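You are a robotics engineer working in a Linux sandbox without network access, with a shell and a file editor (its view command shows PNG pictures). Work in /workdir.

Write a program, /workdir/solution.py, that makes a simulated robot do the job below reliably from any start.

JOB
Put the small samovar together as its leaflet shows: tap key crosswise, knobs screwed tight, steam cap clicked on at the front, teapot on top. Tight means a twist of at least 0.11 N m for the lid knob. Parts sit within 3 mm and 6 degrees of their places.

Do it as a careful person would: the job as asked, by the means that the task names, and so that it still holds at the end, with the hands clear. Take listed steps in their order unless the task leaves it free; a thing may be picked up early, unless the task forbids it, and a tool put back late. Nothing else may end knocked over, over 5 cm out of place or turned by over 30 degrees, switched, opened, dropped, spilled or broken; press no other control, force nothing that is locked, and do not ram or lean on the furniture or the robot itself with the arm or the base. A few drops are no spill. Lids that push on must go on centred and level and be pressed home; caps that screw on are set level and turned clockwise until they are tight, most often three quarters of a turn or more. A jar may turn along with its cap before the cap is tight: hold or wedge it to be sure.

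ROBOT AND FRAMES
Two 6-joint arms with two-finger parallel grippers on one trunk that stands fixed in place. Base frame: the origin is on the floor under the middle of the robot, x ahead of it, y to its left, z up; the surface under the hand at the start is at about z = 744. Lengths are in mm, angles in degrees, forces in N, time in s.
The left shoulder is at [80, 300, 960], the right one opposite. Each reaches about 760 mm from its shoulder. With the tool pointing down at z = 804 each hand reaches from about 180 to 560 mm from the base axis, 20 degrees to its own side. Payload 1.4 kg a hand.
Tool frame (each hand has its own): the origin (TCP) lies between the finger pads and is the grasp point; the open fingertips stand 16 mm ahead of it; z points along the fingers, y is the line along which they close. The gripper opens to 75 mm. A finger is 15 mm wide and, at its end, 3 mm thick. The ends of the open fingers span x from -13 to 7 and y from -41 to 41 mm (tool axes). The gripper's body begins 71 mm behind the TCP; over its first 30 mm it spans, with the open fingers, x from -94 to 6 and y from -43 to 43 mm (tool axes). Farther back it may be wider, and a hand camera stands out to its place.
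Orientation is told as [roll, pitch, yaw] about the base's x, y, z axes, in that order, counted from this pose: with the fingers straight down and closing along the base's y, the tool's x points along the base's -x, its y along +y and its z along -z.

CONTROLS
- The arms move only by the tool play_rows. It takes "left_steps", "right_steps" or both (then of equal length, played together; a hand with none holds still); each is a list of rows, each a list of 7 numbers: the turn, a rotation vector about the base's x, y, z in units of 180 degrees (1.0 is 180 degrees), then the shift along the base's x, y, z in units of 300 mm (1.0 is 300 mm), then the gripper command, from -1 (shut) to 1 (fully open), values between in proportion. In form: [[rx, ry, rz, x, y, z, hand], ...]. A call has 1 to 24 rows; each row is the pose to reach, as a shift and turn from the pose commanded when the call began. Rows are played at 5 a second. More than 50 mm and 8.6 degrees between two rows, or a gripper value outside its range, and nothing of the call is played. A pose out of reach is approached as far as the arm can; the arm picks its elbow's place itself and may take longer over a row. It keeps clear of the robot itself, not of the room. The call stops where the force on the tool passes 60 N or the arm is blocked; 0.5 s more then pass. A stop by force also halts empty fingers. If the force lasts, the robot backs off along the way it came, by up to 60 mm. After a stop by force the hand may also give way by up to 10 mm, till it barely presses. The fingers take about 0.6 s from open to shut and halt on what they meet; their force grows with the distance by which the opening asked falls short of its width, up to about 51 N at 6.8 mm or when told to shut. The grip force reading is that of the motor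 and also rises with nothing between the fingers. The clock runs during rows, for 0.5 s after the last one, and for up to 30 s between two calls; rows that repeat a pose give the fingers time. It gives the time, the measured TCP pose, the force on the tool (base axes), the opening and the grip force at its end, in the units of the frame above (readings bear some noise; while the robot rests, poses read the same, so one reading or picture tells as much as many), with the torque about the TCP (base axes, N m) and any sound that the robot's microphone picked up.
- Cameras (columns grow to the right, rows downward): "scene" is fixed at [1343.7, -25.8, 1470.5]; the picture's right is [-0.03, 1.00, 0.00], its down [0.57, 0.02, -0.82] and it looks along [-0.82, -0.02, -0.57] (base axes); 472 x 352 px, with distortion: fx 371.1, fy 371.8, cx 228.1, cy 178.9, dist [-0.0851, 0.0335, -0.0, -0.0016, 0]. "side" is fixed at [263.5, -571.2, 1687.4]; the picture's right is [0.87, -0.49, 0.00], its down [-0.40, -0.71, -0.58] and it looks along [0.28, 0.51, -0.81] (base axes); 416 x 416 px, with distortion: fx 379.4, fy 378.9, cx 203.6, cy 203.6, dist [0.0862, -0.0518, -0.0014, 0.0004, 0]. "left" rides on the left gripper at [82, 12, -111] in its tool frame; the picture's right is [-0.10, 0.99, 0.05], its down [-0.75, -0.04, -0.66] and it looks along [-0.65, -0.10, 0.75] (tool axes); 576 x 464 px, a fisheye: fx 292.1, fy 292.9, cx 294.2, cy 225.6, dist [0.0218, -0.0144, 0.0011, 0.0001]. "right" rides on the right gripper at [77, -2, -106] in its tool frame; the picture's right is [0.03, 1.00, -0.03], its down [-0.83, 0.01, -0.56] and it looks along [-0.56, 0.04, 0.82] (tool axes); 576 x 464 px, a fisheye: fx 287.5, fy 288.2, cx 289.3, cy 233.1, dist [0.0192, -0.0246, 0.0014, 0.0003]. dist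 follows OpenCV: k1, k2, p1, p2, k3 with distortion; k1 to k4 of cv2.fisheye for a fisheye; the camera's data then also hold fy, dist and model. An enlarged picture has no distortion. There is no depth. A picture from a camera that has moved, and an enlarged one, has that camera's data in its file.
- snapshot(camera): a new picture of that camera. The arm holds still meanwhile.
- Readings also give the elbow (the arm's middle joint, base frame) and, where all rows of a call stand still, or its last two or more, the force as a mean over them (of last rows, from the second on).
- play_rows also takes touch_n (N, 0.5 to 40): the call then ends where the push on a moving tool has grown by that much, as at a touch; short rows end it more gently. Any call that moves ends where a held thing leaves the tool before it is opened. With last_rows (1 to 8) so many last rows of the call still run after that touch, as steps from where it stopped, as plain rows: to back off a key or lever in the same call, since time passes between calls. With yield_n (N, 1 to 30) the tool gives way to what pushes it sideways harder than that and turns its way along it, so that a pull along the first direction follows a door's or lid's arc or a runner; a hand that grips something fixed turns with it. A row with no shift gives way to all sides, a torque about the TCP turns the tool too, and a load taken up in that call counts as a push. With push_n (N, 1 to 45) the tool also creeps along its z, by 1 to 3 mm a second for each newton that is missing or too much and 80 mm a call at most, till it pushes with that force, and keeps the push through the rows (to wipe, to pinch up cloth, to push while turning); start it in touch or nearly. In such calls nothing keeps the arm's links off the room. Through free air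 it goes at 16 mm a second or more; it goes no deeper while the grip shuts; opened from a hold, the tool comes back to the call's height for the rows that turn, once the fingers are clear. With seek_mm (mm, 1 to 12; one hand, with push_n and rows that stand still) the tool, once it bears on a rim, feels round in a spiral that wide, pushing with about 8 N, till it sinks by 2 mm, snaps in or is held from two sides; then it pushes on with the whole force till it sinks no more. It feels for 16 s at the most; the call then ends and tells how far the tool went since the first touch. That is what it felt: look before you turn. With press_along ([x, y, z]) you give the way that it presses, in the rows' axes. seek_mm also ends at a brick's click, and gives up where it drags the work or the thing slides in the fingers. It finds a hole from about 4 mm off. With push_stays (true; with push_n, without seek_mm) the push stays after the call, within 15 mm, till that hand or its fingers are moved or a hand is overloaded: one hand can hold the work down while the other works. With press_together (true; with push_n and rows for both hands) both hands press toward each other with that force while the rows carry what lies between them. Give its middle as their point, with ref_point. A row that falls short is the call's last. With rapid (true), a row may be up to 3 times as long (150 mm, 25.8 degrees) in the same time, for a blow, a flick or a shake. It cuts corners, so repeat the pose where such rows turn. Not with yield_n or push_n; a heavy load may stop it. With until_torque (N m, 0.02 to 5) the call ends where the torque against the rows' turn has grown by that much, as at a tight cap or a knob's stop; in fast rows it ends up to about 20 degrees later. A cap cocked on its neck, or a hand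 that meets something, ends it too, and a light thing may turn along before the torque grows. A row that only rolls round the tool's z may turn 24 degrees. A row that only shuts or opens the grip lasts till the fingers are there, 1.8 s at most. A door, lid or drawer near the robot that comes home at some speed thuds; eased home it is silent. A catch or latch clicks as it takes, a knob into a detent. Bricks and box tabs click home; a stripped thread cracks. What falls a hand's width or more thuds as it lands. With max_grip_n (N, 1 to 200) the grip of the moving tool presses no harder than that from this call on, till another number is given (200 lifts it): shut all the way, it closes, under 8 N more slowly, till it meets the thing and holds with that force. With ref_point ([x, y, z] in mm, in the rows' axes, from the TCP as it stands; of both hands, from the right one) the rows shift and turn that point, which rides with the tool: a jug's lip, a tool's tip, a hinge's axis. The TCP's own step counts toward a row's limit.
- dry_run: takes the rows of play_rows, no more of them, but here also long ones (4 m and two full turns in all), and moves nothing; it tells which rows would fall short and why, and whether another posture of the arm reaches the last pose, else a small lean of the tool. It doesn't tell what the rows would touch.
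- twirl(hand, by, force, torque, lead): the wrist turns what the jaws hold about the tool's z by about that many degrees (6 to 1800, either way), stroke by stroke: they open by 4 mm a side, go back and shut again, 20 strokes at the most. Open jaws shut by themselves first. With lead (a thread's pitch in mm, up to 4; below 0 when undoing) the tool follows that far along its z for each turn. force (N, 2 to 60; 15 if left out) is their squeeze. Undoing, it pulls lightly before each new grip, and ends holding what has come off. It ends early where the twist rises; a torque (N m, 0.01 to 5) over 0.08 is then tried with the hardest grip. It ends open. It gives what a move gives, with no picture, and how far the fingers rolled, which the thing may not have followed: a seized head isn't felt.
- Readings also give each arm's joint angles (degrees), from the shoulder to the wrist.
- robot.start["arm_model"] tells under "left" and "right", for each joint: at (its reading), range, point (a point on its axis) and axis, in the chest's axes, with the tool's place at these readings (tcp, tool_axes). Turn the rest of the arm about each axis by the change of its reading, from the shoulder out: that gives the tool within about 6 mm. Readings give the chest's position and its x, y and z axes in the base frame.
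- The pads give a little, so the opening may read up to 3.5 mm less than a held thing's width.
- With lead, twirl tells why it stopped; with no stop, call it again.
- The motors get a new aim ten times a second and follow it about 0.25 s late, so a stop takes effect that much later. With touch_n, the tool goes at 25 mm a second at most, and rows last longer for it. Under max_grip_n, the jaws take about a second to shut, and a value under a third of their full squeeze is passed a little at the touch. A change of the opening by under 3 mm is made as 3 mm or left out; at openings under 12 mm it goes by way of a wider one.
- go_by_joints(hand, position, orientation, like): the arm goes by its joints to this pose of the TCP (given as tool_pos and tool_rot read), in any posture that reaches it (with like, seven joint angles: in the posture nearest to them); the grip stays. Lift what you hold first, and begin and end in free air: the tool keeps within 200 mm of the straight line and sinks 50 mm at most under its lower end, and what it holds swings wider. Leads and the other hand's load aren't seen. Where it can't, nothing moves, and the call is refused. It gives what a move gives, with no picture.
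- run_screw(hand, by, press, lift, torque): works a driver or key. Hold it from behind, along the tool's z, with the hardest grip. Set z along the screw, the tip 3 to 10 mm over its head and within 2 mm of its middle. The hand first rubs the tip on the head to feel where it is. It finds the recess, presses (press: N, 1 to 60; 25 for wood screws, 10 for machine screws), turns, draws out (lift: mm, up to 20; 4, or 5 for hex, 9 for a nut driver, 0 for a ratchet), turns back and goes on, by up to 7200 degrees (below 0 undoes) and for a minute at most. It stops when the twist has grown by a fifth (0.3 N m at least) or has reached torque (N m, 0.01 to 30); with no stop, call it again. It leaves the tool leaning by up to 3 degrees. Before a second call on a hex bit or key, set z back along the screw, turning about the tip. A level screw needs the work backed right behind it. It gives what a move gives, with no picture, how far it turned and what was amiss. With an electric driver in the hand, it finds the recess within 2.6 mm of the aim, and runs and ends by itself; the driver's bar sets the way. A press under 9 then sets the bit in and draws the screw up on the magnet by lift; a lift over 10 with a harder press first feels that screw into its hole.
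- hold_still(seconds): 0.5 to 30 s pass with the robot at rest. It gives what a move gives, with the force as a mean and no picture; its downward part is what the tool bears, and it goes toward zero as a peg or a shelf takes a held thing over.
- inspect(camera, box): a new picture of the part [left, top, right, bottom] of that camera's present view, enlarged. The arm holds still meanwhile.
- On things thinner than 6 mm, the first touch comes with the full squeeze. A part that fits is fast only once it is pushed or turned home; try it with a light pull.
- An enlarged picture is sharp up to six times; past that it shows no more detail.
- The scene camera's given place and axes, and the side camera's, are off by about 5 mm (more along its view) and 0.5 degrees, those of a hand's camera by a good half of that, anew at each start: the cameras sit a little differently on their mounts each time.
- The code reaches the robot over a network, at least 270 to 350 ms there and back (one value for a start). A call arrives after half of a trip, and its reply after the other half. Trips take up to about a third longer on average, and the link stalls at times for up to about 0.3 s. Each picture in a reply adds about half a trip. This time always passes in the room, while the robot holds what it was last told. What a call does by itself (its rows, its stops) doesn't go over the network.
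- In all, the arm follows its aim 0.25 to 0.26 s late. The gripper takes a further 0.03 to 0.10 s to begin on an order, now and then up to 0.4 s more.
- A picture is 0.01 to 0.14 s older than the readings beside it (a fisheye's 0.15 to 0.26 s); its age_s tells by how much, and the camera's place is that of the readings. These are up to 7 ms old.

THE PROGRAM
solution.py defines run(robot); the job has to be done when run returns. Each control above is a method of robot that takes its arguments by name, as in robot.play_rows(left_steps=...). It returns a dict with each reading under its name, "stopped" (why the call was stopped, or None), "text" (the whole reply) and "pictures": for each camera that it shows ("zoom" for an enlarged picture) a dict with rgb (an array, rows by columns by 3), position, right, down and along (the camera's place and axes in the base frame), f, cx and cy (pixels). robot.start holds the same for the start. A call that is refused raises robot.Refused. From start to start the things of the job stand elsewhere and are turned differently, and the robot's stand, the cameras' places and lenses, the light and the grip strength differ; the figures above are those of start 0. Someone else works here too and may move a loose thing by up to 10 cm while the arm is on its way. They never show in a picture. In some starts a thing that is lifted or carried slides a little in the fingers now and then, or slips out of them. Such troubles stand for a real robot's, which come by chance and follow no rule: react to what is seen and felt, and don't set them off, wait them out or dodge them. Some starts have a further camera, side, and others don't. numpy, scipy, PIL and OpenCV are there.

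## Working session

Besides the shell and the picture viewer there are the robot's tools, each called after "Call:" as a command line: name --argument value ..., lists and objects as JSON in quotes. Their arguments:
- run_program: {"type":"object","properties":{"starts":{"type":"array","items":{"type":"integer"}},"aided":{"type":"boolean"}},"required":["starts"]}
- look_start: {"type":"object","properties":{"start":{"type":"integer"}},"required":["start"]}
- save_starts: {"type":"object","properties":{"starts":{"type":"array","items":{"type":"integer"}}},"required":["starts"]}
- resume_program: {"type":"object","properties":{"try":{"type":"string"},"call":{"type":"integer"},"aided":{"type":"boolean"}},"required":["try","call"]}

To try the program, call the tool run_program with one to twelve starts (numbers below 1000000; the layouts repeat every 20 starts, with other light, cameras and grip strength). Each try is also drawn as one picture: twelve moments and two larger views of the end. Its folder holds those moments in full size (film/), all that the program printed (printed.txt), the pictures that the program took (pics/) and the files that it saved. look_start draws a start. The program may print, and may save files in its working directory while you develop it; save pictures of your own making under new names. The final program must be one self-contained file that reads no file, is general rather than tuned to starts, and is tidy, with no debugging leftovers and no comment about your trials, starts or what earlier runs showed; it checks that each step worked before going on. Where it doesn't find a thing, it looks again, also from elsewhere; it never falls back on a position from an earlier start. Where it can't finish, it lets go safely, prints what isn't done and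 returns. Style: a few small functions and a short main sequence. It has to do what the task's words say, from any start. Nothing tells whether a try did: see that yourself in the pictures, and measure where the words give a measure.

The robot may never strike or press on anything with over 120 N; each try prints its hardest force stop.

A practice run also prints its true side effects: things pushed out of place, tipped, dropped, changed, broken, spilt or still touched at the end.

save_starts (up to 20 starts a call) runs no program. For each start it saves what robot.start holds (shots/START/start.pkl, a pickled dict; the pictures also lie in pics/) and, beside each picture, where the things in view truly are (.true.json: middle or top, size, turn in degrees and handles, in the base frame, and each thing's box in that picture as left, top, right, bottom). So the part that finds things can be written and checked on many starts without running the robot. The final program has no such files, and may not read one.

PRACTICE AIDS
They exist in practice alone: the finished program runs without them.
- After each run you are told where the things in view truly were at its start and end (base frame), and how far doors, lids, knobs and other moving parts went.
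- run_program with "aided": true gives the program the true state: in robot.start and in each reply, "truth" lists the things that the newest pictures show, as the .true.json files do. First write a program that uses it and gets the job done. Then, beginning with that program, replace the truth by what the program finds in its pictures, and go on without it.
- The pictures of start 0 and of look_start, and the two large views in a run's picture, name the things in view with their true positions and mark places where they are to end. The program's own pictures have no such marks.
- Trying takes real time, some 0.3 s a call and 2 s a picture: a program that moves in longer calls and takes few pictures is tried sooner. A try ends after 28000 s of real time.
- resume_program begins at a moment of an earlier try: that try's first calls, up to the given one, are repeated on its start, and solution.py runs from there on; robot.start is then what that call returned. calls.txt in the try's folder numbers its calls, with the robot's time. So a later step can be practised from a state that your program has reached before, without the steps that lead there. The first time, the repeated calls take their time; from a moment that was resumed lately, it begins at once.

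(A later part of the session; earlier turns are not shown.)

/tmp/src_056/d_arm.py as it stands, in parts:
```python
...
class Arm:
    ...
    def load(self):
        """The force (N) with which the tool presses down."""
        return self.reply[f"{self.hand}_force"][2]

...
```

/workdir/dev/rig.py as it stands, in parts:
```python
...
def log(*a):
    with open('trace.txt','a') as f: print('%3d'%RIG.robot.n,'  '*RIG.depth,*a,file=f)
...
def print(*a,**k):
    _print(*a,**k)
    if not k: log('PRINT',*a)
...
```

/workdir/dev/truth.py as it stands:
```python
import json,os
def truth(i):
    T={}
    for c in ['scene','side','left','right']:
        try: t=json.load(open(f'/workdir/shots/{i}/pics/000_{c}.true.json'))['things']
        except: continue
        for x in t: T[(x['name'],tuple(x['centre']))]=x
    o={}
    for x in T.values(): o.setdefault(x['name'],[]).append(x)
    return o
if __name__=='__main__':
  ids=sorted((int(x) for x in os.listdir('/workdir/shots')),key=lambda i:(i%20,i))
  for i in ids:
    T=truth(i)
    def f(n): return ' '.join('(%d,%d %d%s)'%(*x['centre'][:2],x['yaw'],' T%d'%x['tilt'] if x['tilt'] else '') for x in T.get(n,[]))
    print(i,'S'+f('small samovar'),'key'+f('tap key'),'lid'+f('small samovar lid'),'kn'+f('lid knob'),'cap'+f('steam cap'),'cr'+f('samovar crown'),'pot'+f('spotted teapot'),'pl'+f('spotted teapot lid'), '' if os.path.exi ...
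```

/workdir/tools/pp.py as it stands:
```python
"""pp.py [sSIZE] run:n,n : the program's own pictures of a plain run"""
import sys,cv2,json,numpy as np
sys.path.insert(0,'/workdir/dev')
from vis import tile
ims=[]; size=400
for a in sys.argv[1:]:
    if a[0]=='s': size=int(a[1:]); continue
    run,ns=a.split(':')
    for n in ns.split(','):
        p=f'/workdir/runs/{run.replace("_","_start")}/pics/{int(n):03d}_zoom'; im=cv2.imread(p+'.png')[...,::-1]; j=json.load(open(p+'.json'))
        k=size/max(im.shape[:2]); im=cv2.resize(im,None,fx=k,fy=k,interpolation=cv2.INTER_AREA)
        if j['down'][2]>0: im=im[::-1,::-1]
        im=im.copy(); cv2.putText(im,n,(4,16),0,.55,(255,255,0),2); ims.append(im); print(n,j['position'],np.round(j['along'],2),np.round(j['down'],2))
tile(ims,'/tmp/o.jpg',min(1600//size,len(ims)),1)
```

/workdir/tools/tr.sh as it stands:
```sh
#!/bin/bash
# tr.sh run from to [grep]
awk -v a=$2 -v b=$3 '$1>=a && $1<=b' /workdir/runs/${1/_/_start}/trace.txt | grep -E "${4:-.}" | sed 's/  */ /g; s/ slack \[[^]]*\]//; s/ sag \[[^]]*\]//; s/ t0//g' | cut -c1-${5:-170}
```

```bash
cd /workdir && grep -E "find |samovar err|board err" runs/057_start124/trace.txt | head -14 | cut -c1-120; grep -n -E "samovar err|board err" runs/057_start124/trace.txt | cut -c1-120 | sed -n 4,9p; ls runs/057_start124 | head -40 | tr '\n' ' '; cat dev/t_plan.py; cat dev/cpb.py
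```

```text
 10    samovar err[0.3 -6.0 5.8] yaw-0 tilt0/0 level 732.4
 14    teapot board err[-0.3 -5.0 -0.6] yaw-0 tilt0/0
 15    find lid 0.64 err[0.4 -5.0 -1.1] yaw0 tilt0/0
 16    find teapot 0.45 err[-0.4 -5.2 -0.2] yaw1 tilt1/0
 16    find crown 0.55 err[-0.2 -5.9 -0.7] yaw0 tilt0/0
 17    find tap key 0.35 err[-0.2 -7.6 -1.8] yaw2 tilt0/0
 17    find teapot lid 0.83 err[-0.4 -5.7 -0.4] yaw0 tilt0/0
 17    find lid knob 1 0.49 err[-0.0 -6.6 -0.1] yaw0 tilt90/90
 17    find lid knob 2 0.49 err[-0.2 -5.2 0.1] yaw0 tilt90/90
 18    find steam cap 0.27 err[186.7 115.6 -9.2] yaw0 tilt91/0
503      samovar err[0.3 -5.9 5.8] yaw-0 tilt0/0 level 732.4
507      teapot board err[-0.3 -5.1 -0.6] yaw-0 tilt0/0
508      find teapot 0.44 err[-0.3 -5.2 -0.2] yaw1 tilt1/0
508      find crown 0.55 err[-0.2 -5.8 -0.7] yaw0 tilt0/0
477:507      teapot board err[-0.3 -5.1 -0.6] yaw-0 tilt0/0
510:534      samovar err[0.7 -6.1 5.5] yaw-1 tilt0/0 level 732.4
512:538      teapot board err[-0.4 -5.1 -0.6] yaw-0 tilt0/0
545:566      samovar err[0.3 -5.9 5.6] yaw-0 tilt0/0 level 732.4
547:570      teapot board err[-0.4 -5.0 -0.6] yaw-0 tilt0/0
589:611      samovar err[0.3 -5.9 5.5] yaw-0 tilt0/0 level 732.4
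calls.txt cp_018.pkl cp_056.pkl cp_058.pkl cp_101.pkl cp_120.pkl cp_152.pkl cp_256.pkl cp_266.pkl cp_293.pkl cp_299.pkl cp_352.pkl cp_433.pkl cp_445.pkl cp_466.pkl cp_494.pkl cp_509.pkl cp_540.pkl cp_574.pkl cp_619.pkl cp_664.pkl cp_709.pkl film film.png fits log.pks pics printed.txt solution.py trace.txt import os; os.environ['OPENBLAS_NUM_THREADS']='1'
import sys; sys.path.insert(0,'/workdir/dev'); sys.path.insert(0,'/workdir')
import solution as S, numpy as np, time, glob, pickle
from truth import truth
from t_find import Fake, TN
S.Arm.find_fingers=lambda s:None
def bench_from_truth(i,seed=0):
    b=S.Bench(Fake(i)); rng=np.random.default_rng(seed+i); T={}
    for j in range(i%20,60,20):
        for k,v in truth(j).items():
            if len(v)>len(T.get(k,[])): T[k]=v
    T.update({k:v for k,v in truth(i).items() if len(v)>=len(T[k])})
    b.level=T['small samovar'][0]['foot_top_z'][0]
    for th in [b.body,*b.boards,*b.parts]:
        if TN.get(th.name,th.name) not in T: continue
        L=T[TN.get(th.name,th.name)]; t=L[-1 if th is b.knobs[1] else 0]; c=np.array(t['centre'],float)
        if t['tilt']<5:
            R=S.rot(t['yaw']*S.UP); p=c-R@(th.shape.centre*[1,1,0]); p[2]=b.level+(t['foot_top_z'][0]-b.level>5)*9
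        else:
            R=S.rot(rng.uniform(0,360)*S.UP)@S.rot([t['tilt'],0,0]); p=c-R@th.shape.centre
            p[2]+=b.floor(c)-(th.shape.corners@R[2]+p[2]).min()
        th.pose=S.pose(R,p)
    return b
if __name__=='__main__':
  for i in range(int(sys.argv[1]),20,2):
    b=bench_from_truth(i); t0=time.time(); o=''
    for th in b.parts:
        if th.pose is None: continue
        o+=th.name[-5:].strip()+':'
        for k in range(3):
            m=S.plan(b,th)
            if m.cost>50: o+='FAIL'; break
            o+=f"{m.arm.hand[0]}{m.lean:.0f}{'n'*int(m.width==47)}/{m.cost:.0f}"+('>' if m.stopover is not None else '')
            if m.stopover is None: break
            th.pose=m.stopover
        o+=' '; th.pose=th.goal; th.seated=True
    print(i,o,'%.0fs'%(time.time()-t0),flush=True)
"""bench from a checkpoint, offline (plain or rig build)"""
import os; os.environ['OPENBLAS_NUM_THREADS']='1'
import sys; sys.path[:0]=['/workdir/dev','/workdir']
import solution as S, numpy as np, pickle
from t_find import Fake
np.set_printoptions(precision=1,suppress=True,linewidth=200)
S.Arm.find_fingers=lambda s:None
if hasattr(S,'log'): S.log=lambda *a:None
def bench(run,n):
    b=S.Bench(Fake(0)); d=pickle.load(open(f"/workdir/runs/{run.replace('_','_start')}/cp_{n:03d}.pkl",'rb'))
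    b.level=d['level']; N={t.name:t for t in(b.body,*b.boards,*b.parts)}
    for k,v in d['things'].items(): N[k].__dict__.update(v)
    for a,v in zip(b.arms,d['arms']): a.__dict__.update(v); a.held=N.get(v['held'])
    return b
```

```bash
cd /workdir && grep -E "PRINT|checkpoint|plan" runs/057_start125/trace.txt | sed 's/  */ /g' | awk '$1>=380' | cut -c1-130 | head -70
```

```text
392 === checkpoint lid knob 1 wound
398 === checkpoint lid knob 1 done
398 plan lid knob 2 right lean 40 w 22.6 cost 0.1 
432 === checkpoint lid knob 2 seated
432 plan_strokes lid knob 2 right lean 40 w 22.6 cost 3.9 120
516 === checkpoint lid knob 2 wound
516 plan_hold samovar left lean 55 w 14.2 cost 3.5 
529 === checkpoint lid knob 2 steadied
529 plan_strokes lid knob 2 right lean 35 w 22.6 cost 2.0 90
532 plan_strokes lid knob 2 right lean 35 w 22.6 cost 1.6 90
555 === checkpoint lid knob 2 wound
557 plan_turn lid right lean 40 w 49.0 cost 3.0 
561 plan_turn lid right lean 50 w 49.0 cost 4.4 
582 === checkpoint lid knob 2 done
582 plan steam cap right lean 25 w 18.7 cost 1.3 
617 === checkpoint steam cap seated
617 plan_hold samovar left lean 90 w 14.2 cost 8.1 
629 === checkpoint steam cap steadied
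629 plan_press steam cap right lean 20 w 18.7 cost 3.1 
644 PRINT steam cap: the right arm has stopped short: out of reach
669 === checkpoint survey
669 plan_drag samovar right lean 45 w 14.2 cost 0.5 
680 PRINT steam cap: the fingers have met something
699 === checkpoint survey
699 plan_drag samovar right lean 45 w 14.2 cost 0.5 
709 PRINT steam cap: the fingers have met something
729 === checkpoint survey
729 plan_drag samovar right lean 45 w 14.2 cost 0.6 
732 plan_drag samovar right lean 25 w 49.8 cost 0.2 
743 PRINT steam cap: the fingers have met something
762 === checkpoint survey
762 plan_drag samovar right lean 25 w 49.8 cost 0.2 
772 PRINT steam cap: the fingers have met something
791 === checkpoint survey
791 plan_drag samovar right lean 25 w 49.8 cost 0.2 
801 PRINT steam cap: the fingers have met something
820 === checkpoint survey
820 plan_drag samovar right lean 40 w 49.8 cost 0.4 
830 PRINT steam cap: the fingers have met something
830 PRINT Giving up the fingers have met something
840 PRINT Not done: steam cap, crown, teapot, teapot lid
```

```bash
cd /workdir && tools/tr.sh 057_125 617 682 . 190
```

```text
617 play r 24 [-14.6 -5.6 49.2 -0.0 1.1 0.2] g33 -> open 33.0 F [2.2 0.4 1.1] Mz 0.00
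617 === checkpoint steam cap seated
617 plan_hold samovar left lean 90 w 14.2 cost 8.1 
618 play r 14 [-238.1 -453.8 82.3 -0.2 0.4 -79.6] g33 -> open 33.0 F [-2.2 4.3 -3.4] Mz 0.03
619 play l 22 [201.1 -802.5 -132.4 28.9 -56.1 -69.2] g28 -> open 27.9 F [-4.1 7.5 1.8] Mz 0.02
620 play l 3 [23.6 -93.4 -15.3 -1.9 -6.6 -8.9] g28 -> open 27.9 F [-7.1 12.4 1.4] Mz 0.04
621 see l samovar 0.37/361 off [-6.0 -2.2 -19.2] err[-1.5 -1.7 -5.6] yaw-0 tilt0/0
622 play l 3 [14.0 -7.7 -32.7 -0.3 0.2 0.3] g28 -> open 27.9 F [-5.1 9.6 1.9] Mz 0.01
625 settle l x3 left [0.4 -0.5 0.3 -0.2 -0.1 -0.1] 
626 see l samovar 0.38/381 off [-7.0 -2.5 -20.3] err[-1.6 -2.0 -5.5] yaw0 tilt0/0
627 play l 15 [3.4 -0.5 -0.7 -0.0 0.3 0.7] g28 -> open 27.9 F [2.0 -1.5 -0.3] Mz 0.00
628 settle l x1 left [0.2 -0.1 -0.8 -0.1 -0.2 0.1] 
629 play l 1 [0.0 0.0 0.0 0.0 0.0 0.0] {'max_grip_n': 30.0} g0 -> open 14.8 F [-1.9 2.7 1.0] Mz 0.02
629 === checkpoint steam cap steadied
629 plan_press steam cap right lean 20 w 18.7 cost 3.1 
630 play r 17 [247.1 462.9 -84.7 3.9 4.2 40.0] g33 -> open 33.0 F [-6.1 -2.9 -3.1] Mz -0.01
631 see r lid 0.61/342 off [-3.8 4.8 -11.4] err[-1.7 -1.4 -10.2] yaw-0 tilt0/0
632 see r steam cap 0.78/593 off [-3.8 4.9 -11.4] err[-1.6 -0.7 -10.2] yaw0 tilt0/0
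632 MISFIT steam cap [0.1 0.1 1.9 0.0] true 496 -174 907 y-30 / 541 -190 898 y-110 / 511 -179 837 y-110
633 play r 3 [2.8 -1.0 -43.8 -0.0 -0.2 -0.4] g33 -> open 33.0 F [2.2 1.2 0.1] Mz -0.02
634 settle r x1 left [0.4 -0.5 -1.5 -0.0 -0.0 -0.0] 
635 see r steam cap 0.79/600 off [-4.2 6.0 -11.0] err[-1.6 -0.7 -10.2] yaw0 tilt0/0
636 play r 15 [0.7 -1.2 -2.4 0.0 -0.0 -0.0] g33 -> open 33.0 F [0.3 0.4 -0.5] Mz 0.01
637 settle r x1 left [-0.1 -0.5 -0.1 -0.0 -0.1 0.1] 
638 play r 1 [0.0 0.0 0.0 0.0 0.0 0.0] {'max_grip_n': 200.0} g0 -> open 18.0 F [-0.8 -1.0 -0.3] Mz 0.00
639 play r 5 [-5.7 -1.4 -14.3 -0.5 2.3 -0.1] g0 -> open 18.0 F [2.3 1.4 5.0] Mz -0.01
640 play r 5 [-6.3 -2.1 -12.6 -0.6 2.3 -0.0] g0 -> open 18.0 F [-2.3 -0.7 6.3] Mz 0.02
641 play r 5 [-6.7 -2.2 -12.2 -0.6 2.3 -0.0] g0 -> open 18.0 F [0.4 -0.4 11.5] Mz -0.04
642 play r 5 [-7.0 -2.3 -11.8 -0.6 2.3 -0.1] g0 -> open 18.0 F [0.1 -0.5 14.5] Mz 0.04
643 play r 5 [-7.4 -2.4 -11.5 -0.6 2.3 -0.1] g0 -> open 18.0 F [-0.7 0.1 17.7] Mz -0.02
644 TROUBLE the right arm has stopped short: out of reach None
644 PRINT steam cap: the right arm has stopped short: out of reach
645 play r 2 [0.4 0.5 -0.1 0.1 -0.0 -0.1] g0 -> open 18.0 F [-2.2 -0.8 19.8] Mz 0.01
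646 play r 1 [0.0 0.0 0.0 0.0 0.0 0.0] g33 -> open 32.8 F [-0.8 -0.2 18.4] Mz 0.03
647 TROUBLE the right arm has stopped short: out of reach None
648 play r 6 [0.4 0.5 39.9 0.1 -0.0 -0.1] g33 -> open 33.0 F [-0.6 -0.9 4.9] Mz 0.01
649 play r 18 [-253.1 -458.2 120.9 -4.3 -5.3 -39.1] g33 -> open 33.0 F [-1.2 6.0 -3.7] Mz -0.07 heard: thud
650 play r 5 [0.0 0.0 0.0 -0.0 -0.0 -0.0] g33 -> open 33.0 F [0.6 -3.3 1.5] Mz 0.06
651 play r 14 [-36.4 -11.0 -25.2 5.6 11.7 -0.8] g33 -> open 33.0 F [-0.9 2.3 -1.8] Mz 0.00
652 play r 7 [36.4 11.0 25.2 -5.6 -11.7 0.8] g33 -> open 33.0 F [0.3 -1.2 0.1] Mz 0.03
653 play r 5 [0.0 0.0 0.0 -0.0 -0.0 0.0] g33 -> open 33.0 F [-0.4 1.0 -2.3] Mz 0.06
653 withdrawn right
654 play l 2 [0.1 0.3 2.1 -0.2 0.1 0.1] g0 -> open 14.8 F [0.4 -0.9 -0.4] Mz -0.08
655 play l 1 [0.0 0.0 0.0 0.0 0.0 0.0] g28 -> open 27.9 F [1.5 -2.9 -1.2] Mz -0.01
656 play l 4 [-6.7 3.4 9.1 0.0 -0.6 -0.4] g28 -> open 27.9 F [-5.6 9.5 1.1] Mz 0.01
657 play l 24 [-30.2 9.4 43.2 0.6 0.6 0.2] g28 -> open 27.9 F [-1.1 2.1 1.3] Mz -0.02
658 play l 22 [-203.6 802.2 132.2 -20.2 59.2 69.2] g28 -> open 27.9 F [-2.9 -4.2 -6.1] Mz 0.10
659 play l 3 [-22.9 93.6 15.4 -5.9 3.2 8.8] g28 -> open 27.9 F [-2.7 -7.5 -6.3] Mz 0.06
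660 play l 15 [-2.1 -0.6 3.1 0.2 -0.1 0.0] g28 -> open 27.9 F [0.3 2.1 0.9] Mz 0.00
660 withdrawn left
664 samovar err[-0.9 -1.8 -5.9] yaw-0 tilt0/0 level 725.7
666 lid board 
668 teapot board err[-2.7 -0.6 -11.3] yaw-0 tilt0/0
669 find teapot 0.49 err[-2.6 -1.0 -10.9] yaw-0 tilt1/0
669 find crown 0.60 err[-1.9 -0.5 -11.3] yaw0 tilt0/0
669 find teapot lid 0.74 err[-3.0 -0.6 -11.1] yaw0 tilt0/0
669 === checkpoint survey
669 plan_drag samovar right lean 45 w 14.2 cost 0.5 
670 play r 20 [311.7 541.6 -128.1 -13.8 -14.7 44.3] g33 -> open 33.0 F [-7.9 -5.8 1.6] Mz 0.00
671 play r 1 [0.0 0.0 0.0 0.0 0.0 0.0] g28 -> open 28.1 F [-0.9 -1.0 1.0] Mz -0.01
672 see r samovar 0.45/344 off [-4.8 6.9 -13.0] err[-0.7 -1.4 -5.9] yaw-1 tilt0/0
673 play r 6 [12.4 -4.9 -39.6 0.2 0.1 -0.7] g28 -> open 27.9 F [-8.8 -3.2 0.7] Mz -0.09
675 settle r x2 left [55.9 -4.8 92.7 4.6 -16.1 4.7] False
676 see r samovar 0.46/316 off [-5.4 9.4 -12.4] err[-1.7 -1.2 -5.9] yaw-0 tilt0/0
677 play r 3 [12.3 4.9 8.3 0.8 -3.1 0.3] g28 -> open 27.9 F [6.3 7.6 0.7] Mz 0.05
678 play r 24 [22.9 -7.5 40.4 1.6 -6.4 2.1] g28 -> open 27.9 F [1.4 3.6 -0.1] Mz 0.05
680 settle r x2 left [54.4 -17.1 94.9 2.8 -16.4 3.4] False
680 PRINT steam cap: the fingers have met something
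681 play l 15 [0.0 0.0 0.0 0.0 0.0 0.0] g28 -> open 27.9 F [0.2 -0.1 -1.0] Mz 0.03
681 withdrawn left
682 play r 14 [-18.9 16.5 -28.8 -1.0 5.4 -1.8] g28 -> open 27.9 F [-3.1 -1.0 10.1] Mz 0.05
```

```bash
cd /workdir && cat tools/fits.py; ls runs/057_start124/pics | head -50 | tr '\n' ' '; python tools/pp.py s700 057_124:16,18
```

```text
import sys,glob,cv2,numpy as np
sys.path.insert(0,'/workdir/dev')
from vis import tile
ims=[]; sc=.8; cols=4
for a in sys.argv[1:]:
    if a[0]=='x': sc=float(a[1:]); cols=int(3.3/sc); continue
    run,ns=a.split(':')
    for n in ns.split(','):
        for f in sorted(glob.glob(f'/workdir/runs/{run.replace("_","_start")}/fits/{int(n):03d}_*')):
            im=cv2.imread(f)[...,::-1]; ims+=[im[:,k:k+480] for k in range(0,im.shape[1],480)]
tile(ims,'/tmp/o.jpg',min(cols,len(ims)),sc)
000_left.json 000_left.png 000_right.json 000_right.png 000_scene.json 000_scene.png 000_side.json 000_side.png 001_left.json 001_left.png 002_zoom.json 002_zoom.png 003_right.json 003_right.png 004_zoom.json 004_zoom.png 008_zoom.json 008_zoom.png 009_zoom.json 009_zoom.png 011_zoom.json 011_zoom.png 012_zoom.json 012_zoom.png 013_zoom.json 013_zoom.png 015_zoom.json 015_zoom.png 016_zoom.json 016_zoom.png 017_zoom.json 017_zoom.png 018_zoom.json 018_zoom.png 019_zoom.json 019_zoom.png 020_zoom.json 020_zoom.png 022_zoom.json 022_zoom.png 026_zoom.json 026_zoom.png 028_zoom.json 028_zoom.png 032_zoom.json 032_zoom.png 036_zoom.json 036_zoom.png 042_zoom.json 042_zoom.png 16 [91.9, -362.6, 1860.6] [ 0.21  0.16 -0.96] [-0.76 -0.6  -0.26]
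18 [91.9, -362.6, 1860.6] [ 0.21  0.16 -0.96] [-0.76 -0.6  -0.26]
```

View /tmp/o.jpg

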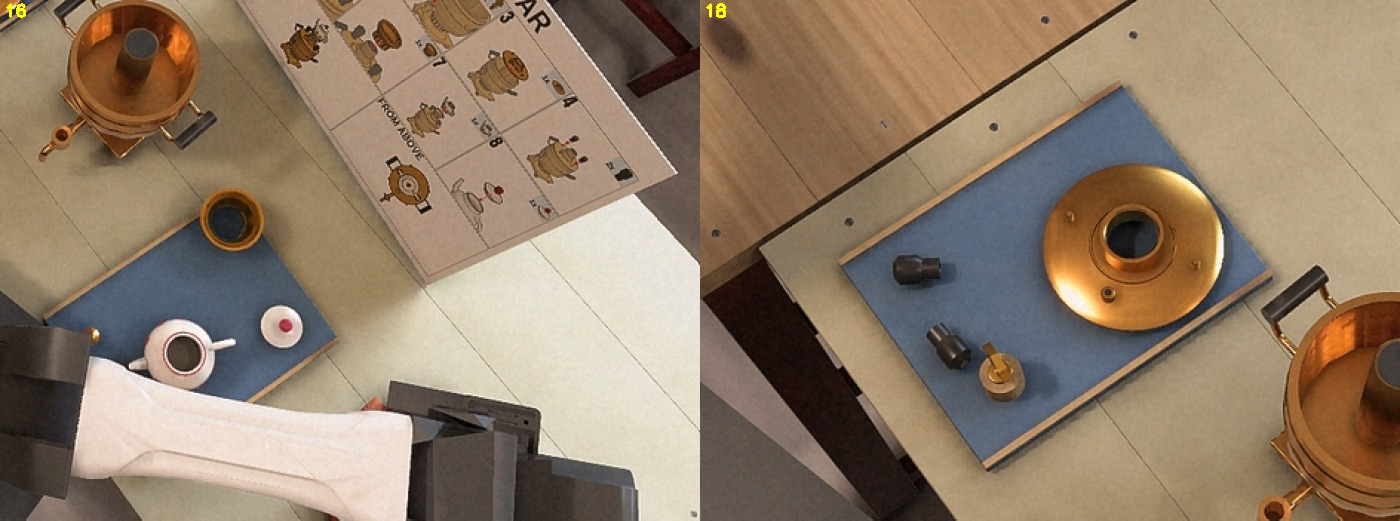

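```bash
cd /workdir && cat dev/proxy.py; cat tools/raw.py; cat tools/texts.py
```

```text
import pickle, cv2, numpy as np
class Proxy:
    """Logs every call; pictures are kept as JPEG."""
    def __init__(s,robot): s.r=robot; s.start=robot.start; s.Refused=robot.Refused; s.st=robot.start; s.tag=''; s.f=open('log.pks','wb'); s.n=0; s.truth=robot.start.get('truth'); s.extra=None
    def __getattr__(s,name):
        def call(**k):
            r=getattr(s.r,name)(**k); s.n+=1
            if 'left_tool_pos' in r: s.st=r
            if r.get('truth'): s.truth=r['truth']
            e=dict(call=name,args=k,n=s.n,name=s.tag,cam=k.get('camera'),text=r.get('text'),truth=r.get('truth'),st={a:b for a,b in s.st.items() if a not in('pictures','arm_model','truth')})
            for d in (r.get('pictures') or {}).values():
                e['pic']={**d,'rgb':cv2.imencode('.jpg',d['rgb'],[1,96,cv2.IMWRITE_JPEG_SAMPLING_FACTOR,cv2.IMWRITE_JPEG_SAMPLING_FACTOR_444])[1]}
            s.note(e); return r
        return call
    def note(s,e): pickle.dump(e,s.f); s.f.flush()
def read_log(path):
    out=[]
    with open(path,'rb') as f:
        while 1:
            try: e=pickle.load(f)
            except (EOFError,pickle.UnpicklingError): return out
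            if 'pic' in e: e['pic']['rgb']=cv2.imdecode(e['pic']['rgb'],1)
            out.append(e)
import sys,cv2,pickle,numpy as np
sys.path.insert(0,'/workdir/dev')
from vis import tile
ims=[]; size=600; crop=1.; cols=3
for a in sys.argv[1:]:
    if a[0]=='s': size=int(a[1:]); cols=max(1,1600//size); continue
    if a[0]=='c': crop=float(a[1:]); continue
    run,ns=a.split(':'); ns=[int(n) for n in ns.split(',')]
    f=open(f'/workdir/runs/{run.replace("_","_start")}/log.pks','rb')
    while 1:
        try: e=pickle.load(f)
        except EOFError: break
        if 'pic' in e and e['n'] in ns:
            im=cv2.imdecode(e['pic']['rgb'],1); h,w=im.shape[:2]; r=int(min(h,w)*crop/2)
            im=im[h//2-r:h//2+r,w//2-r:w//2+r]
            if e['cam'] in('left','right'): im=im[::-1,::-1]
            ims.append(cv2.resize(im,(size,size),interpolation=cv2.INTER_CUBIC))
tile(ims,'/tmp/o.jpg',min(cols,len(ims)),1)
import sys,pickle,numpy as np
run,a,b=sys.argv[1:4]; pat=sys.argv[4:]
f=open(f'/workdir/runs/{run.replace("_","_start")}/log.pks','rb')
while 1:
    try: e=pickle.load(f)
    except EOFError: break
    if e['call']=='play_rows' and int(a)<=e['n']<=int(b):
        h='left' if 'left_steps' in e['args'] else 'right'; r=np.array(e['args'][h+'_steps']); st=e['st']
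        print(e['n'],h[0],len(r),np.round(np.r_[r[-1,3:6]*300,r[-1,:3]*180]).astype(int).tolist(),'P',st[h+'_tool_pos'],st[h+'_tool_rot'],'J',st[h+'_joint angles'],'F',st[h+'_force'],*[l[:200] for l in e['text'].split('\n') if not l.startswith(('time_s','left','right','chest'))])
```

```bash
cd /workdir && grep -E "PRINT|checkpoint|plan|find lid |nearby" runs/057_start141/trace.txt | sed 's/  */ /g' | cut -c1-130 | head -50; echo; grep -E "PRINT|checkpoint|MISFIT" runs/057_start142/trace.txt | sed 's/  */ /g' | cut -c1-150 | head -70
```

```text
 15 find lid 0.59 err[-0.6 8.2 -4.6] yaw-1 tilt0/0
 17 find lid knob 1 0.48 err[-0.1 5.2 -3.7] yaw0 tilt91/90
 17 find lid knob 2 0.39 err[-0.1 5.5 -3.9] yaw0 tilt91/90
 17 === checkpoint survey
 17 plan tap key left lean 130 w 11.8 cost 29.7 stopover
 43 plan tap key left lean 75 w 33.0 cost 21.1 
 84 === checkpoint tap key seated
 86 plan_sweep tap key right lean 55 w 33 cost 0.9 
115 === checkpoint tap key done
115 plan lid left lean 20 w 49.0 cost 4.1 
154 PRINT lid: the left arm has stopped short: stopped in row 19 (left hand): the force on the tool passed its limit at 60 N (the 
168 find lid knob 1 0.54 err[0.5 5.0 -3.5] yaw0 tilt90/90
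168 find lid knob 2 0.42 err[0.3 4.7 -3.3] yaw0 tilt89/90
168 === checkpoint survey
169 PRINT lid: it has slipped out of the fingers
188 find lid 0.35 err[1.6 13.9 -16.6] yaw-4 tilt0/12
189 find lid knob 1 0.54 err[0.5 5.2 -4.5] yaw0 tilt90/90
189 find lid knob 2 0.43 err[0.3 5.0 -4.4] yaw0 tilt89/90
189 === checkpoint survey
189 plan lid left lean 40 w 49.0 cost 5.9 
192 nearby lid False False
193 nearby lid False False
193 PRINT lid: it is not where it was
208 find lid 0.29 err[-5.5 -0.1 -16.6] yaw4 tilt0/12
209 find lid knob 1 0.54 err[0.5 5.2 -4.5] yaw0 tilt90/90
209 find lid knob 2 0.40 err[-0.4 4.8 -4.9] yaw0 tilt91/90
209 === checkpoint survey
212 nearby lid False False
214 nearby lid False False
217 nearby lid False False
220 nearby lid False False
222 nearby lid False False
224 nearby lid False False
226 nearby lid False False
228 nearby lid False False
230 nearby lid False False
235 nearby lid False False
239 nearby lid False False
241 nearby lid False False
243 nearby lid False False
246 nearby lid False False
246 PRINT lid: it is nowhere to be seen
261 find lid 0.28 err[-5.7 -0.2 -16.6] yaw4 tilt0/12
262 find lid knob 1 0.54 err[0.5 5.3 -4.5] yaw0 tilt90/90
262 find lid knob 2 0.38 err[-0.5 5.0 -4.8] yaw0 tilt91/90
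262 === checkpoint survey
265 nearby lid False False
267 nearby lid False False
270 nearby lid False False
273 nearby lid False False

 17 === checkpoint survey
 57 === checkpoint tap key seated
 59 MISFIT tap key [0.4 0.1 0.1 -0.0] true 468 -178 832 y86 t0 / 537 -183 837 y-94 t0 / 537 -183 837 y-94 t0
 59 === checkpoint tap key done
131 === checkpoint lid seated
133 MISFIT lid [-1.2 0.0 -0.2 0.6] true 573 -183 899 y-90 t0 / 542 -182 837 y-91 t0 / 542 -182 837 y-91 t0
133 === checkpoint lid done
178 === checkpoint lid knob 1 seated
181 MISFIT lid knob 1 [0.0 1.2 2.9 0.0] true 572 -129 917 y-154 t0 / 574 -182 899 y-88 t0 / 542 -182 837 y-91 t0
300 === checkpoint lid knob 1 wound
311 === checkpoint lid knob 1 steadied
315 MISFIT lid knob 1 [0.3 0.3 0.2 0.0] true 570 -128 914 y-127 t0 / 570 -181 899 y-90 t0 / 539 -182 837 y-87 t0
318 MISFIT lid knob 1 [0.7 0.2 0.4 0.0] true 570 -128 914 y-127 t0 / 570 -181 899 y-90 t0 / 539 -182 837 y-87 t0
337 === checkpoint lid knob 1 wound
339 MISFIT lid knob 1 [0.1 -0.1 0.1 0.0] true 574 -127 914 y-158 t0 / 570 -180 899 y-94 t0 / 538 -182 837 y-87 t0
343 === checkpoint lid knob 1 done
373 === checkpoint lid knob 2 seated
376 MISFIT lid knob 2 [0.4 0.1 2.7 0.0] true 566 -232 917 y116 t0 / 571 -180 899 y-95 t0 / 538 -182 837 y-87 t0
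399 PRINT lid knob 2: it is not to be seen on its stud
413 === checkpoint survey
418 MISFIT lid knob 2 [0.4 0.0 2.2 0.0] true 552 -231 917 y-80 t0 / 587 -191 899 y-131 t0 / 555 -202 837 y-71 t0
421 MISFIT lid knob 2 [0.1 0.4 2.2 0.0] true 552 -231 917 y-80 t0 / 587 -191 899 y-131 t0 / 555 -202 837 y-71 t0
490 === checkpoint lid knob 2 wound
503 === checkpoint lid knob 2 steadied
506 MISFIT lid knob 2 [0.2 0.3 -0.2 0.0] true 552 -230 914 y126 t0 / 588 -191 899 y-132 t0 / 556 -202 837 y-71 t0
528 === checkpoint lid knob 2 wound
530 MISFIT lid knob 2 [0.3 -0.0 -0.1 0.0] true 550 -218 914 y63 t0 / 595 -189 899 y-147 t0 / 564 -200 837 y-68 t0
534 MISFIT lid [-0.3 -1.2 0.2 -78.2] true 595 -189 899 y-147 t0 / 564 -200 837 y-68 t0 / 564 -200 837 y-68 t0
537 MISFIT lid [0.3 -0.3 0.8 -78.6] true 595 -189 899 y-147 t0 / 564 -200 837 y-68 t0 / 564 -200 837 y-68 t0
551 MISFIT lid [-1.0 -0.8 0.1 -43.3] true 594 -188 899 y-112 t0 / 564 -200 837 y-69 t0 / 564 -200 837 y-69 t0
554 MISFIT lid [-0.5 0.1 0.7 -43.7] true 594 -188 899 y-112 t0 / 564 -200 837 y-69 t0 / 564 -200 837 y-69 t0
568 MISFIT lid [-1.1 -2.0 0.3 -9.8] true 595 -188 899 y-77 t0 / 564 -199 837 y-69 t0 / 564 -199 837 y-69 t0
571 MISFIT lid [0.1 -1.3 1.6 -8.0] true 595 -188 899 y-77 t0 / 564 -199 837 y-69 t0 / 564 -199 837 y-69 t0
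585 MISFIT lid [-0.4 0.8 0.2 -0.1] true 594 -186 899 y-69 t0 / 564 -199 837 y-69 t0 / 564 -199 837 y-69 t0
589 === checkpoint lid knob 2 done
620 === checkpoint steam cap seated
629 === checkpoint steam cap steadied
632 MISFIT steam cap [-1.3 0.4 2.1 0.0] true 549 -204 907 y-95 t0 / 594 -186 899 y-69 t0 / 564 -199 837 y-69 t0
652 MISFIT steam cap [-0.4 -0.1 0.6 0.0] true 549 -203 906 y-93 t0 / 594 -186 899 y-69 t0 / 564 -199 837 y-69 t0
656 MISFIT lid [-0.3 1.6 -0.3 -0.4] true 594 -186 899 y-69 t0 / 564 -199 837 y-69 t0 / 564 -199 837 y-69 t0
660 === checkpoint steam cap done
698 === checkpoint crown seated
700 MISFIT crown [1.2 0.0 0.2 0.0] true 594 -186 934 y4 t0 / 594 -186 899 y-69 t0 / 564 -199 837 y-69 t0
700 === checkpoint crown done
732 === checkpoint teapot seated
735 MISFIT teapot [-0.4 0.8 0.7 -60.4] true 592 -185 975 y-129 t0 / 594 -186 899 y-69 t0 / 564 -199 837 y-69 t0
739 MISFIT teapot [0.1 1.0 0.3 -59.2] true 592 -185 975 y-129 t0 / 594 -186 899 y-69 t0 / 564 -199 837 y-69 t0
759 MISFIT teapot [1.7 -1.8 0.4 -25.6] true 595 -188 975 y-94 t0 / 594 -186 899 y-69 t0 / 564 -199 837 y-69 t0
762 MISFIT teapot [2.0 -1.5 0.1 -25.2] true 595 -188 975 y-94 t0 / 594 -186 899 y-69 t0 / 564 -199 837 y-69 t0
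779 MISFIT teapot [-1.1 -0.8 0.1 0.2] true 592 -187 975 y-69 t0 / 594 -186 899 y-69 t0 / 564 -199 837 y-69 t0
779 === checkpoint teapot done
808 === checkpoint teapot lid seated
810 MISFIT teapot lid [-0.7 -0.2 -0.4 0.0] true 593 -186 1013 y-23 t0 / 593 -186 975 y-69 t0 / 564 -199 837 y-69 t0
815 MISFIT teapot [-0.7 -0.4 0.7 -0.3] true 593 -186 975 y-69 t0 / 594 -186 899 y-69 t0 / 564 -199 837 y-69 t0
821 PRINT teapot lid: it is not to be seen on its seat
832 === checkpoint survey
836 MISFIT teapot lid [-0.3 -0.1 -0.9 0.0] true 593 -186 1013 y-23 t0 / 593 -186 975 y-69 t0 / 564 -199 837 y-69 t0
841 MISFIT teapot [-1.1 -0.5 1.0 -0.1] true 593 -186 975 y-69 t0 / 594 -186 899 y-69 t0 / 564 -199 837 y-69 t0
845 PRINT teapot lid: it is not to be seen on its seat
856 === checkpoint survey
860 MISFIT teapot lid [-0.2 -0.0 -0.9 0.0] true 593 -186 1013 y-23 t0 / 593 -186 975 y-69 t0 / 564 -199 837 y-69 t0
865 MISFIT teapot [-1.1 -0.6 1.0 -0.1] true 593 -186 975 y-69 t0 / 594 -186 899 y-69 t0 / 564 -199 837 y-69 t0
869 PRINT teapot lid: it is not to be seen on its seat
880 === checkpoint survey
884 MISFIT teapot lid [-0.6 -0.2 -0.5 0.0] true 593 -186 1013 y-23 t0 / 593 -186 975 y-69 t0 / 564 -199 837 y-69 t0
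889 MISFIT teapot [-1.5 -0.6 1.4 0.3] true 593 -186 975 y-69 t0 / 594 -186 899 y-69 t0 / 564 -199 837 y-69 t0
893 PRINT teapot lid: it is not to be seen on its seat
904 === checkpoint survey
908 MISFIT teapot lid [-0.5 -0.2 -0.6 0.0] true 593 -186 1013 y-23 t0 / 593 -186 975 y-69 t0 / 564 -199 837 y-69 t0
913 MISFIT teapot [-2.1 -1.0 1.6 0.8] true 593 -186 975 y-69 t0 / 594 -186 899 y-69 t0 / 564 -199 837 y-69 t0
```

```bash
cd /workdir && sed -i 's/l\[:200\]/l[:420]/' tools/texts.py && python tools/texts.py 057_125 643 647; n=$(grep -m1 "out of reach" runs/057_start140/trace.txt | awk '{print $1}'); python tools/texts.py 057_140 $((n-1)) $((n+2))
```

```text
643 r 5 [-7, -2, -11, -1, 2, 0] P [494.3, -174.5, 913.9] [1.9, -19.1, -30.1] J [16.8, 34.5, 0.0, 74.0, 56.9, 102.5, 45.0] F [-0.7, 0.1, 17.7]
644 r 5 [-8, -2, -11, -1, 2, 0] P [494.1, -174.5, 913.5] [1.8, -19.0, -30.1] J [16.8, 34.5, 0.0, 74.1, 56.9, 102.4, 45.0] F [-0.2, 0.2, 20.8]
645 r 2 [0, 1, 0, 0, 0, 0] P [494.1, -174.3, 913.5] [1.8, -19.0, -30.0] J [16.8, 34.5, 0.0, 74.0, 56.9, 102.4, 45.0] F [-2.2, -0.8, 19.8]
646 r 1 [0, 0, 0, 0, 0, 0] P [492.6, -175.4, 910.0] [1.2, -18.4, -30.0] J [16.8, 35.0, 0.0, 73.9, 57.3, 102.5, 45.1] F [-0.8, -0.2, 18.4]
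647 r 5 [3, 4, 13, 0, 0, 0] P [492.3, -174.9, 909.8] [1.4, -18.0, -30.2] J [16.7, 35.1, 0.0, 73.7, 57.6, 102.0, 45.2] F [0.3, 1.1, 20.3]
605 r 6 [-10, -7, -15, -2, 3, 0] P [508.0, -8.3, 920.9] [0.7, -30.1, 3.7] J [35.4, 45.8, 0.0, 55.9, 51.7, 104.7, 28.0] F [-2.8, -1.4, 15.7]
606 r 6 [-10, -7, -14, -2, 3, 0] P [508.2, -8.0, 920.7] [0.8, -30.1, 3.7] J [35.4, 45.9, 0.0, 55.8, 51.7, 104.6, 28.0] F [1.7, 1.8, 20.0]
607 r 2 [0, -1, 1, 0, 0, 0] P [507.8, -8.3, 920.6] [0.7, -29.9, 3.8] J [35.4, 46.0, 0.0, 55.7, 51.9, 104.6, 28.0] F [-3.1, -0.8, 16.2]
608 r 1 [0, 0, 0, 0, 0, 0] P [506.3, -9.2, 917.2] [0.6, -29.4, 3.9] J [35.4, 46.0, 0.0, 56.2, 51.8, 104.4, 28.0] F [-1.9, -1.2, 15.9]
```

```bash
cd /workdir && cat tools/track.py; tools/tr.sh 057_142 373 400 . 200
```

```text
import sys,pickle,numpy as np
run=sys.argv[1]; names=sys.argv[3:]; thr=float(sys.argv[2]); last={}
f=open(f'/workdir/runs/{run.replace("_","_start")}/log.pks','rb')
while 1:
    try: e=pickle.load(f)
    except EOFError: break
    for t in e.get('truth') or []:
        if t['name'] in names:
            v=np.r_[t['centre'],t['yaw']]
            if t['name'] not in last or abs(v-last[t['name']]).max()>thr: print(e['n'],'t%d'%e['st']['time_s'],t['name'],v.astype(int),t['tilt']); last[t['name']]=v
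373 play r 24 [-17.4 -4.8 48.0 0.0 1.1 0.3] g37 -> open 36.8 F [0.7 0.4 -0.4] Mz 0.00
373 === checkpoint lid knob 2 seated
373 plan_strokes lid knob 2 right lean 40 w 22.6 cost 4.9 90
374 play r 7 [7.1 -14.3 -0.8 3.2 -3.2 40.5] g37 -> open 36.8 F [-3.2 0.4 -1.8] Mz -0.04
375 see r lid 0.58/304 off [-3.6 -18.9 5.8] err[0.1 -13.1 6.9] yaw-1 tilt0/0
376 see r lid knob 2 0.62/559 off [-3.6 -19.0 5.8] err[0.2 -13.3 7.1] yaw0 tilt0/0
376 MISFIT lid knob 2 [0.4 0.1 2.7 0.0] true 566 -232 917 y116 / 571 -180 899 y-95 / 538 -182 837 y-87
377 play r 3 [4.9 6.8 -42.4 -0.0 -0.0 -1.7] g37 -> open 36.8 F [4.5 -2.1 1.3] Mz -0.01
378 settle r x1 left [-0.5 -0.3 1.3 0.0 -0.1 -0.0] 
379 see r lid knob 2 0.56/555 off [-3.5 -20.5 5.7] err[0.2 -13.3 7.1] yaw0 tilt0/0
380 play r 15 [0.4 2.0 -1.9 0.0 -0.0 -0.0] g37 -> open 36.8 F [1.1 0.4 0.1] Mz 0.00
382 settle r x2 left [0.3 -0.7 0.5 -0.1 -0.3 0.0] 
383 play r 1 [0.0 0.0 0.0 0.0 0.0 0.0] {'max_grip_n': 200.0} g0 -> open 22.1 F [-2.1 0.3 0.2] Mz 0.04
385 push [-3.1 -1.5 -1.4 -0.4] F [-1.0 -0.7 7.0] Mz -0.07 563 -233 917 y24 | 572 -181 899 y-100 | 538 -182 837 y-87
386 play r 7 [16.6 -6.5 32.2 -1.0 -6.3 -1.6] g0 -> open 22.1 F [-5.9 -2.0 -0.5] Mz -0.02
387 play r 1 [0.0 0.0 0.0 0.0 0.0 0.0] g37 -> open 37.0 F [-0.8 -1.1 -0.4] Mz -0.05
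388 play r 14 [3.1 -7.7 -1.3 1.4 1.9 90.3] g37 -> open 37.0 F [-6.8 0.1 -1.7] Mz -0.07
389 see r lid knob 2 0.60/554 off [-3.5 -20.8 5.7] err[0.9 -13.8 6.4] yaw0 tilt0/0
392 settle r x3 left [-0.8 0.1 -0.9 0.1 0.1 -0.1] 
393 play r 1 [0.0 0.0 0.0 0.0 0.0 0.0] {'max_grip_n': 200.0} g0 -> open 22.1 F [-0.3 -0.6 0.8] Mz -0.02
395 push [-11.7 0.3 -9.5 -0.4] F [-5.3 -2.5 3.6] Mz -0.08 551 -229 917 y-81 | 587 -191 899 y-133 | 555 -202 837 y-71
396 play r 6 [7.9 -4.8 24.0 0.6 -3.9 -1.6] g0 -> open 21.8 F [9.9 3.3 2.5] Mz 0.02
397 play r 1 [0.0 0.0 0.0 0.0 0.0 0.0] g37 -> open 36.8 F [-2.1 -1.0 0.6] Mz 0.02
398 play r 15 [10.4 -10.2 5.2 2.1 -0.9 90.1] g37 -> open 36.8 F [-7.4 1.1 -2.3] Mz -0.08
399 see r lid knob 2 0.00/0 off [-3.5 -20.8 5.7] err[12.9 -16.8 6.4] yaw0 tilt0/0
399 PRINT lid knob 2: it is not to be seen on its stud
400 play l 15 [-2.0 1.5 0.9 0.1 -0.2 -0.4] g37 -> open 36.6 F [-0.4 -0.8 -0.3] Mz 0.00
400 withdrawn left
```

```bash
cd /workdir && python - <<'E'
import pickle,glob
for r,ns in (('057_start125',(644,647)),('057_start140',(606,))):
    f=open(f'runs/{r}/log.pks','rb')
    while 1:
        try: e=pickle.load(f)
        except EOFError: break
        if e['call']=='play_rows' and e['n'] in ns: print(e['n'],[l for l in e['text'].split('\n') if 'reach' in l])
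E
python tools/track.py 057_142 2 "tap key" | tail -12; tools/tr.sh 057_142 506 530 . 190 | grep -E "push|plan"
```

```text
644 ['right hand out of reach, approached as far as the arm can: row 4 (row 4: the arm would meet the other arm; short by 4.0 mm and 1.0 degrees)']
647 ['right hand out of reach, approached as far as the arm can: row 2 (row 2: the arm would meet the other arm; short by 9.0 mm and 1.0 degrees)']
606 ['right hand out of reach, approached as far as the arm can: row 3 (row 3: the arm would meet the other arm; short by 4.0 mm and 1.0 degrees)']
39 t78 tap key [ 467 -179  856   86] 1
40 t82 tap key [ 468 -180  861   86] 0
47 t99 tap key [ 468 -178  854   86] 1
48 t103 tap key [ 468 -178  849   86] 0
49 t107 tap key [ 468 -178  845   86] 0
50 t110 tap key [ 468 -178  841   86] 0
51 t114 tap key [ 468 -178  837   86] 0
52 t118 tap key [ 468 -178  833   86] 0
127 t333 tap key [ 472 -181  832   94] 0
243 t674 tap key [ 471 -184  832   96] 0
395 t1097 tap key [ 490 -225  832  122] 0
523 t1465 tap key [ 508 -231  844  148] 25
513 push [0.2 -1.4 -1.8 -0.6] F [0.3 -0.7 5.2] Mz 0.01 552 -231 914 y119 | 587 -191 899 y-132 | 556 -202 837 y-71
514 push [-0.1 -1.4 -1.8 -0.6] F [-1.1 -0.1 5.8] Mz -0.04 552 -231 914 y113 | 587 -191 899 y-132 | 556 -202 837 y-71
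515 push [-0.0 -0.7 -1.9 -0.3] F [2.4 0.0 5.8] Mz 0.0 552 -231 914 y107 | 587 -191 899 y-132 | 556 -202 837 y-71
516 push [-0.6 -0.7 -1.8 -0.2] F [0.6 -0.7 6.0] Mz -0.04 551 -231 914 y101 | 587 -192 899 y-133 | 556 -202 837 y-71
517 push [-0.7 -0.2 -2.1 -0.1] F [1.3 0.1 6.6] Mz 0.07 551 -230 914 y95 | 587 -191 899 y-133 | 556 -202 837 y-71
518 push [-0.9 0.3 -2.1 0.2] F [-1.0 -0.3 6.8] Mz 0.04 551 -229 914 y90 | 587 -191 899 y-134 | 556 -202 837 y-71
519 push [-0.9 0.2 -2.0 0.2] F [1.2 -0.1 5.6] Mz 0.05 550 -229 914 y84 | 588 -191 899 y-134 | 556 -202 837 y-71
520 push [-1.5 -0.3 -1.8 0.1] F [-3.2 -0.2 5.8] Mz 0.04 550 -229 914 y78 | 587 -192 899 y-135 | 556 -202 837 y-71
521 push [-2.3 0.7 -1.9 0.5] F [0.8 -0.3 6.1] Mz 0.1 549 -227 914 y73 | 588 -191 899 y-137 | 556 -202 837 y-71
522 push [-4.9 2.9 -2.0 1.1] F [-5.6 -0.4 6.1] Mz 0.09 546 -223 914 y68 | 587 -191 899 y-142 | 556 -202 837 y-70
523 push [-2.8 5.9 -1.7 2.5] F [-1.4 3.8 5.3] Mz 0.21 550 -219 914 y64 t1 | 595 -190 900 y-146 t1 | 564 -200 837 y-68
524 push [-2.6 6.4 -1.6 3.1] F [-1.8 2.0 6.6] Mz 0.37 550 -218 914 y63 t1 | 595 -189 899 y-147 t1 | 564 -200 837 y-68
530 plan_turn lid right lean 35 w 49.0 cost 2.7 
```

```bash
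cd /workdir && tools/tr.sh 057_142 815 821 . 150; tools/tr.sh 057_141 115 170 'held|see|lower|push|TROUBLE|PRINT|plan|heard' 200; python tools/raw.py s400 057_142:818,819,821 057_141:188,191,192,193
```

```text
815 see r teapot 0.38/295 off [-10.7 -18.0 6.4] err[-6.2 -12.9 8.1] yaw-0 tilt0/0
815 MISFIT teapot [-0.7 -0.4 0.7 -0.3] true 593 -186 975 y-69 / 594 -186 899 y-69 / 564 -199 837 y-69
815 plan_turn tap key right lean 25 w 33.0 cost 0.0 
816 play r 4 [4.3 -20.2 -105.1 -2.7 10.1 8.8] g61 -> open 60.8 F [-4.9 -1.2 -0.4] Mz 0.02
817 play r 1 [0.0 0.0 0.0 0.0 0.0 0.0] g47 -> open 46.7 F [0.6 0.1 1.6] Mz 0.00
818 see r samovar 0.40/313 off [-11.3 -18.6 6.4] err[-5.9 -10.9 12.5] yaw1 tilt0/0
819 see r tap key 0.00/0 off [-11.3 -18.6 6.4] err[-15.6 -7.0 -4.9] yaw-37 tilt0/26
820 see r samovar 0.42/312 off [-11.7 -18.6 6.6] err[-5.9 -10.9 12.5] yaw1 tilt0/0
821 see r tap key 0.00/0 off [-11.7 -18.6 6.6] err[-15.6 -7.0 -4.9] yaw-37 tilt0/26
821 PRINT teapot lid: it is not to be seen on its seat
115 see r tap key 0.45/441 off [14.1 -3.8 -5.7] err[0.2 3.6 -3.3] yaw-0 tilt0/0
115 plan lid left lean 20 w 49.0 cost 4.1 
119 see l lid 0.52/440 off [8.3 12.0 -4.4] err[-0.6 8.2 -4.6] yaw-1 tilt0/0
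122 see l lid 0.55/428 off [8.0 11.2 -4.4] err[-0.6 8.2 -4.6] yaw-0 tilt0/0
127 held lid 0.56/404 hold [1.6 0.1 18.0] axis [-34.4 -0.3 -93.9] to goal [316.6 -55.4 -109.0 0.2 0.4 10.0]
129 held lid 0.53/406 hold [1.6 0.0 18.0] axis [-34.4 -0.3 -93.9] to goal [-0.7 1.1 80.1 -0.2 0.4 0.2]
131 see l samovar 0.47/268 off [5.8 9.7 -5.6] err[-1.1 4.8 1.3] yaw1 tilt0/0
133 held lid 0.54/406 hold [1.6 0.0 18.0] axis [-34.4 -0.3 -93.9] to goal [-0.7 0.9 59.5 -0.1 0.1 -0.0]
135 see l samovar 0.45/269 off [6.0 9.8 -6.0] err[-1.1 4.8 1.4] yaw1 tilt0/0
149 lower l x13 left [-0.4 0.4 -6.6 0.4 0.4 0.0] 6.6
151 push [-1.1 1.1 -2.8 0.2] F [0.7 -0.1 -0.5] Mz 0.04 445 35 900 y94 | 445 35 900 y94 | 478 31 839 y85
152 lower l x1 left [-0.8 0.4 -3.9 0.4 0.8 -0.1] 3.9
154 TROUBLE the left arm has stopped short: stopped in row 19 (left hand): the force on the tool passed its limit at 60 N (the readings are from after the stop); the commanded pose is now the measured
154 PRINT lid: the left arm has stopped short: stopped in row 19 (left hand): the force on the tool passed its limit at 60 N (the readings are from after the stop); the commanded pose is now the measu
169 TROUBLE it has slipped out of the fingers stopped in row 15 (left hand): the held thing left the tool; the commanded pose is now the measured one
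169 PRINT lid: it has slipped out of the fingers
```

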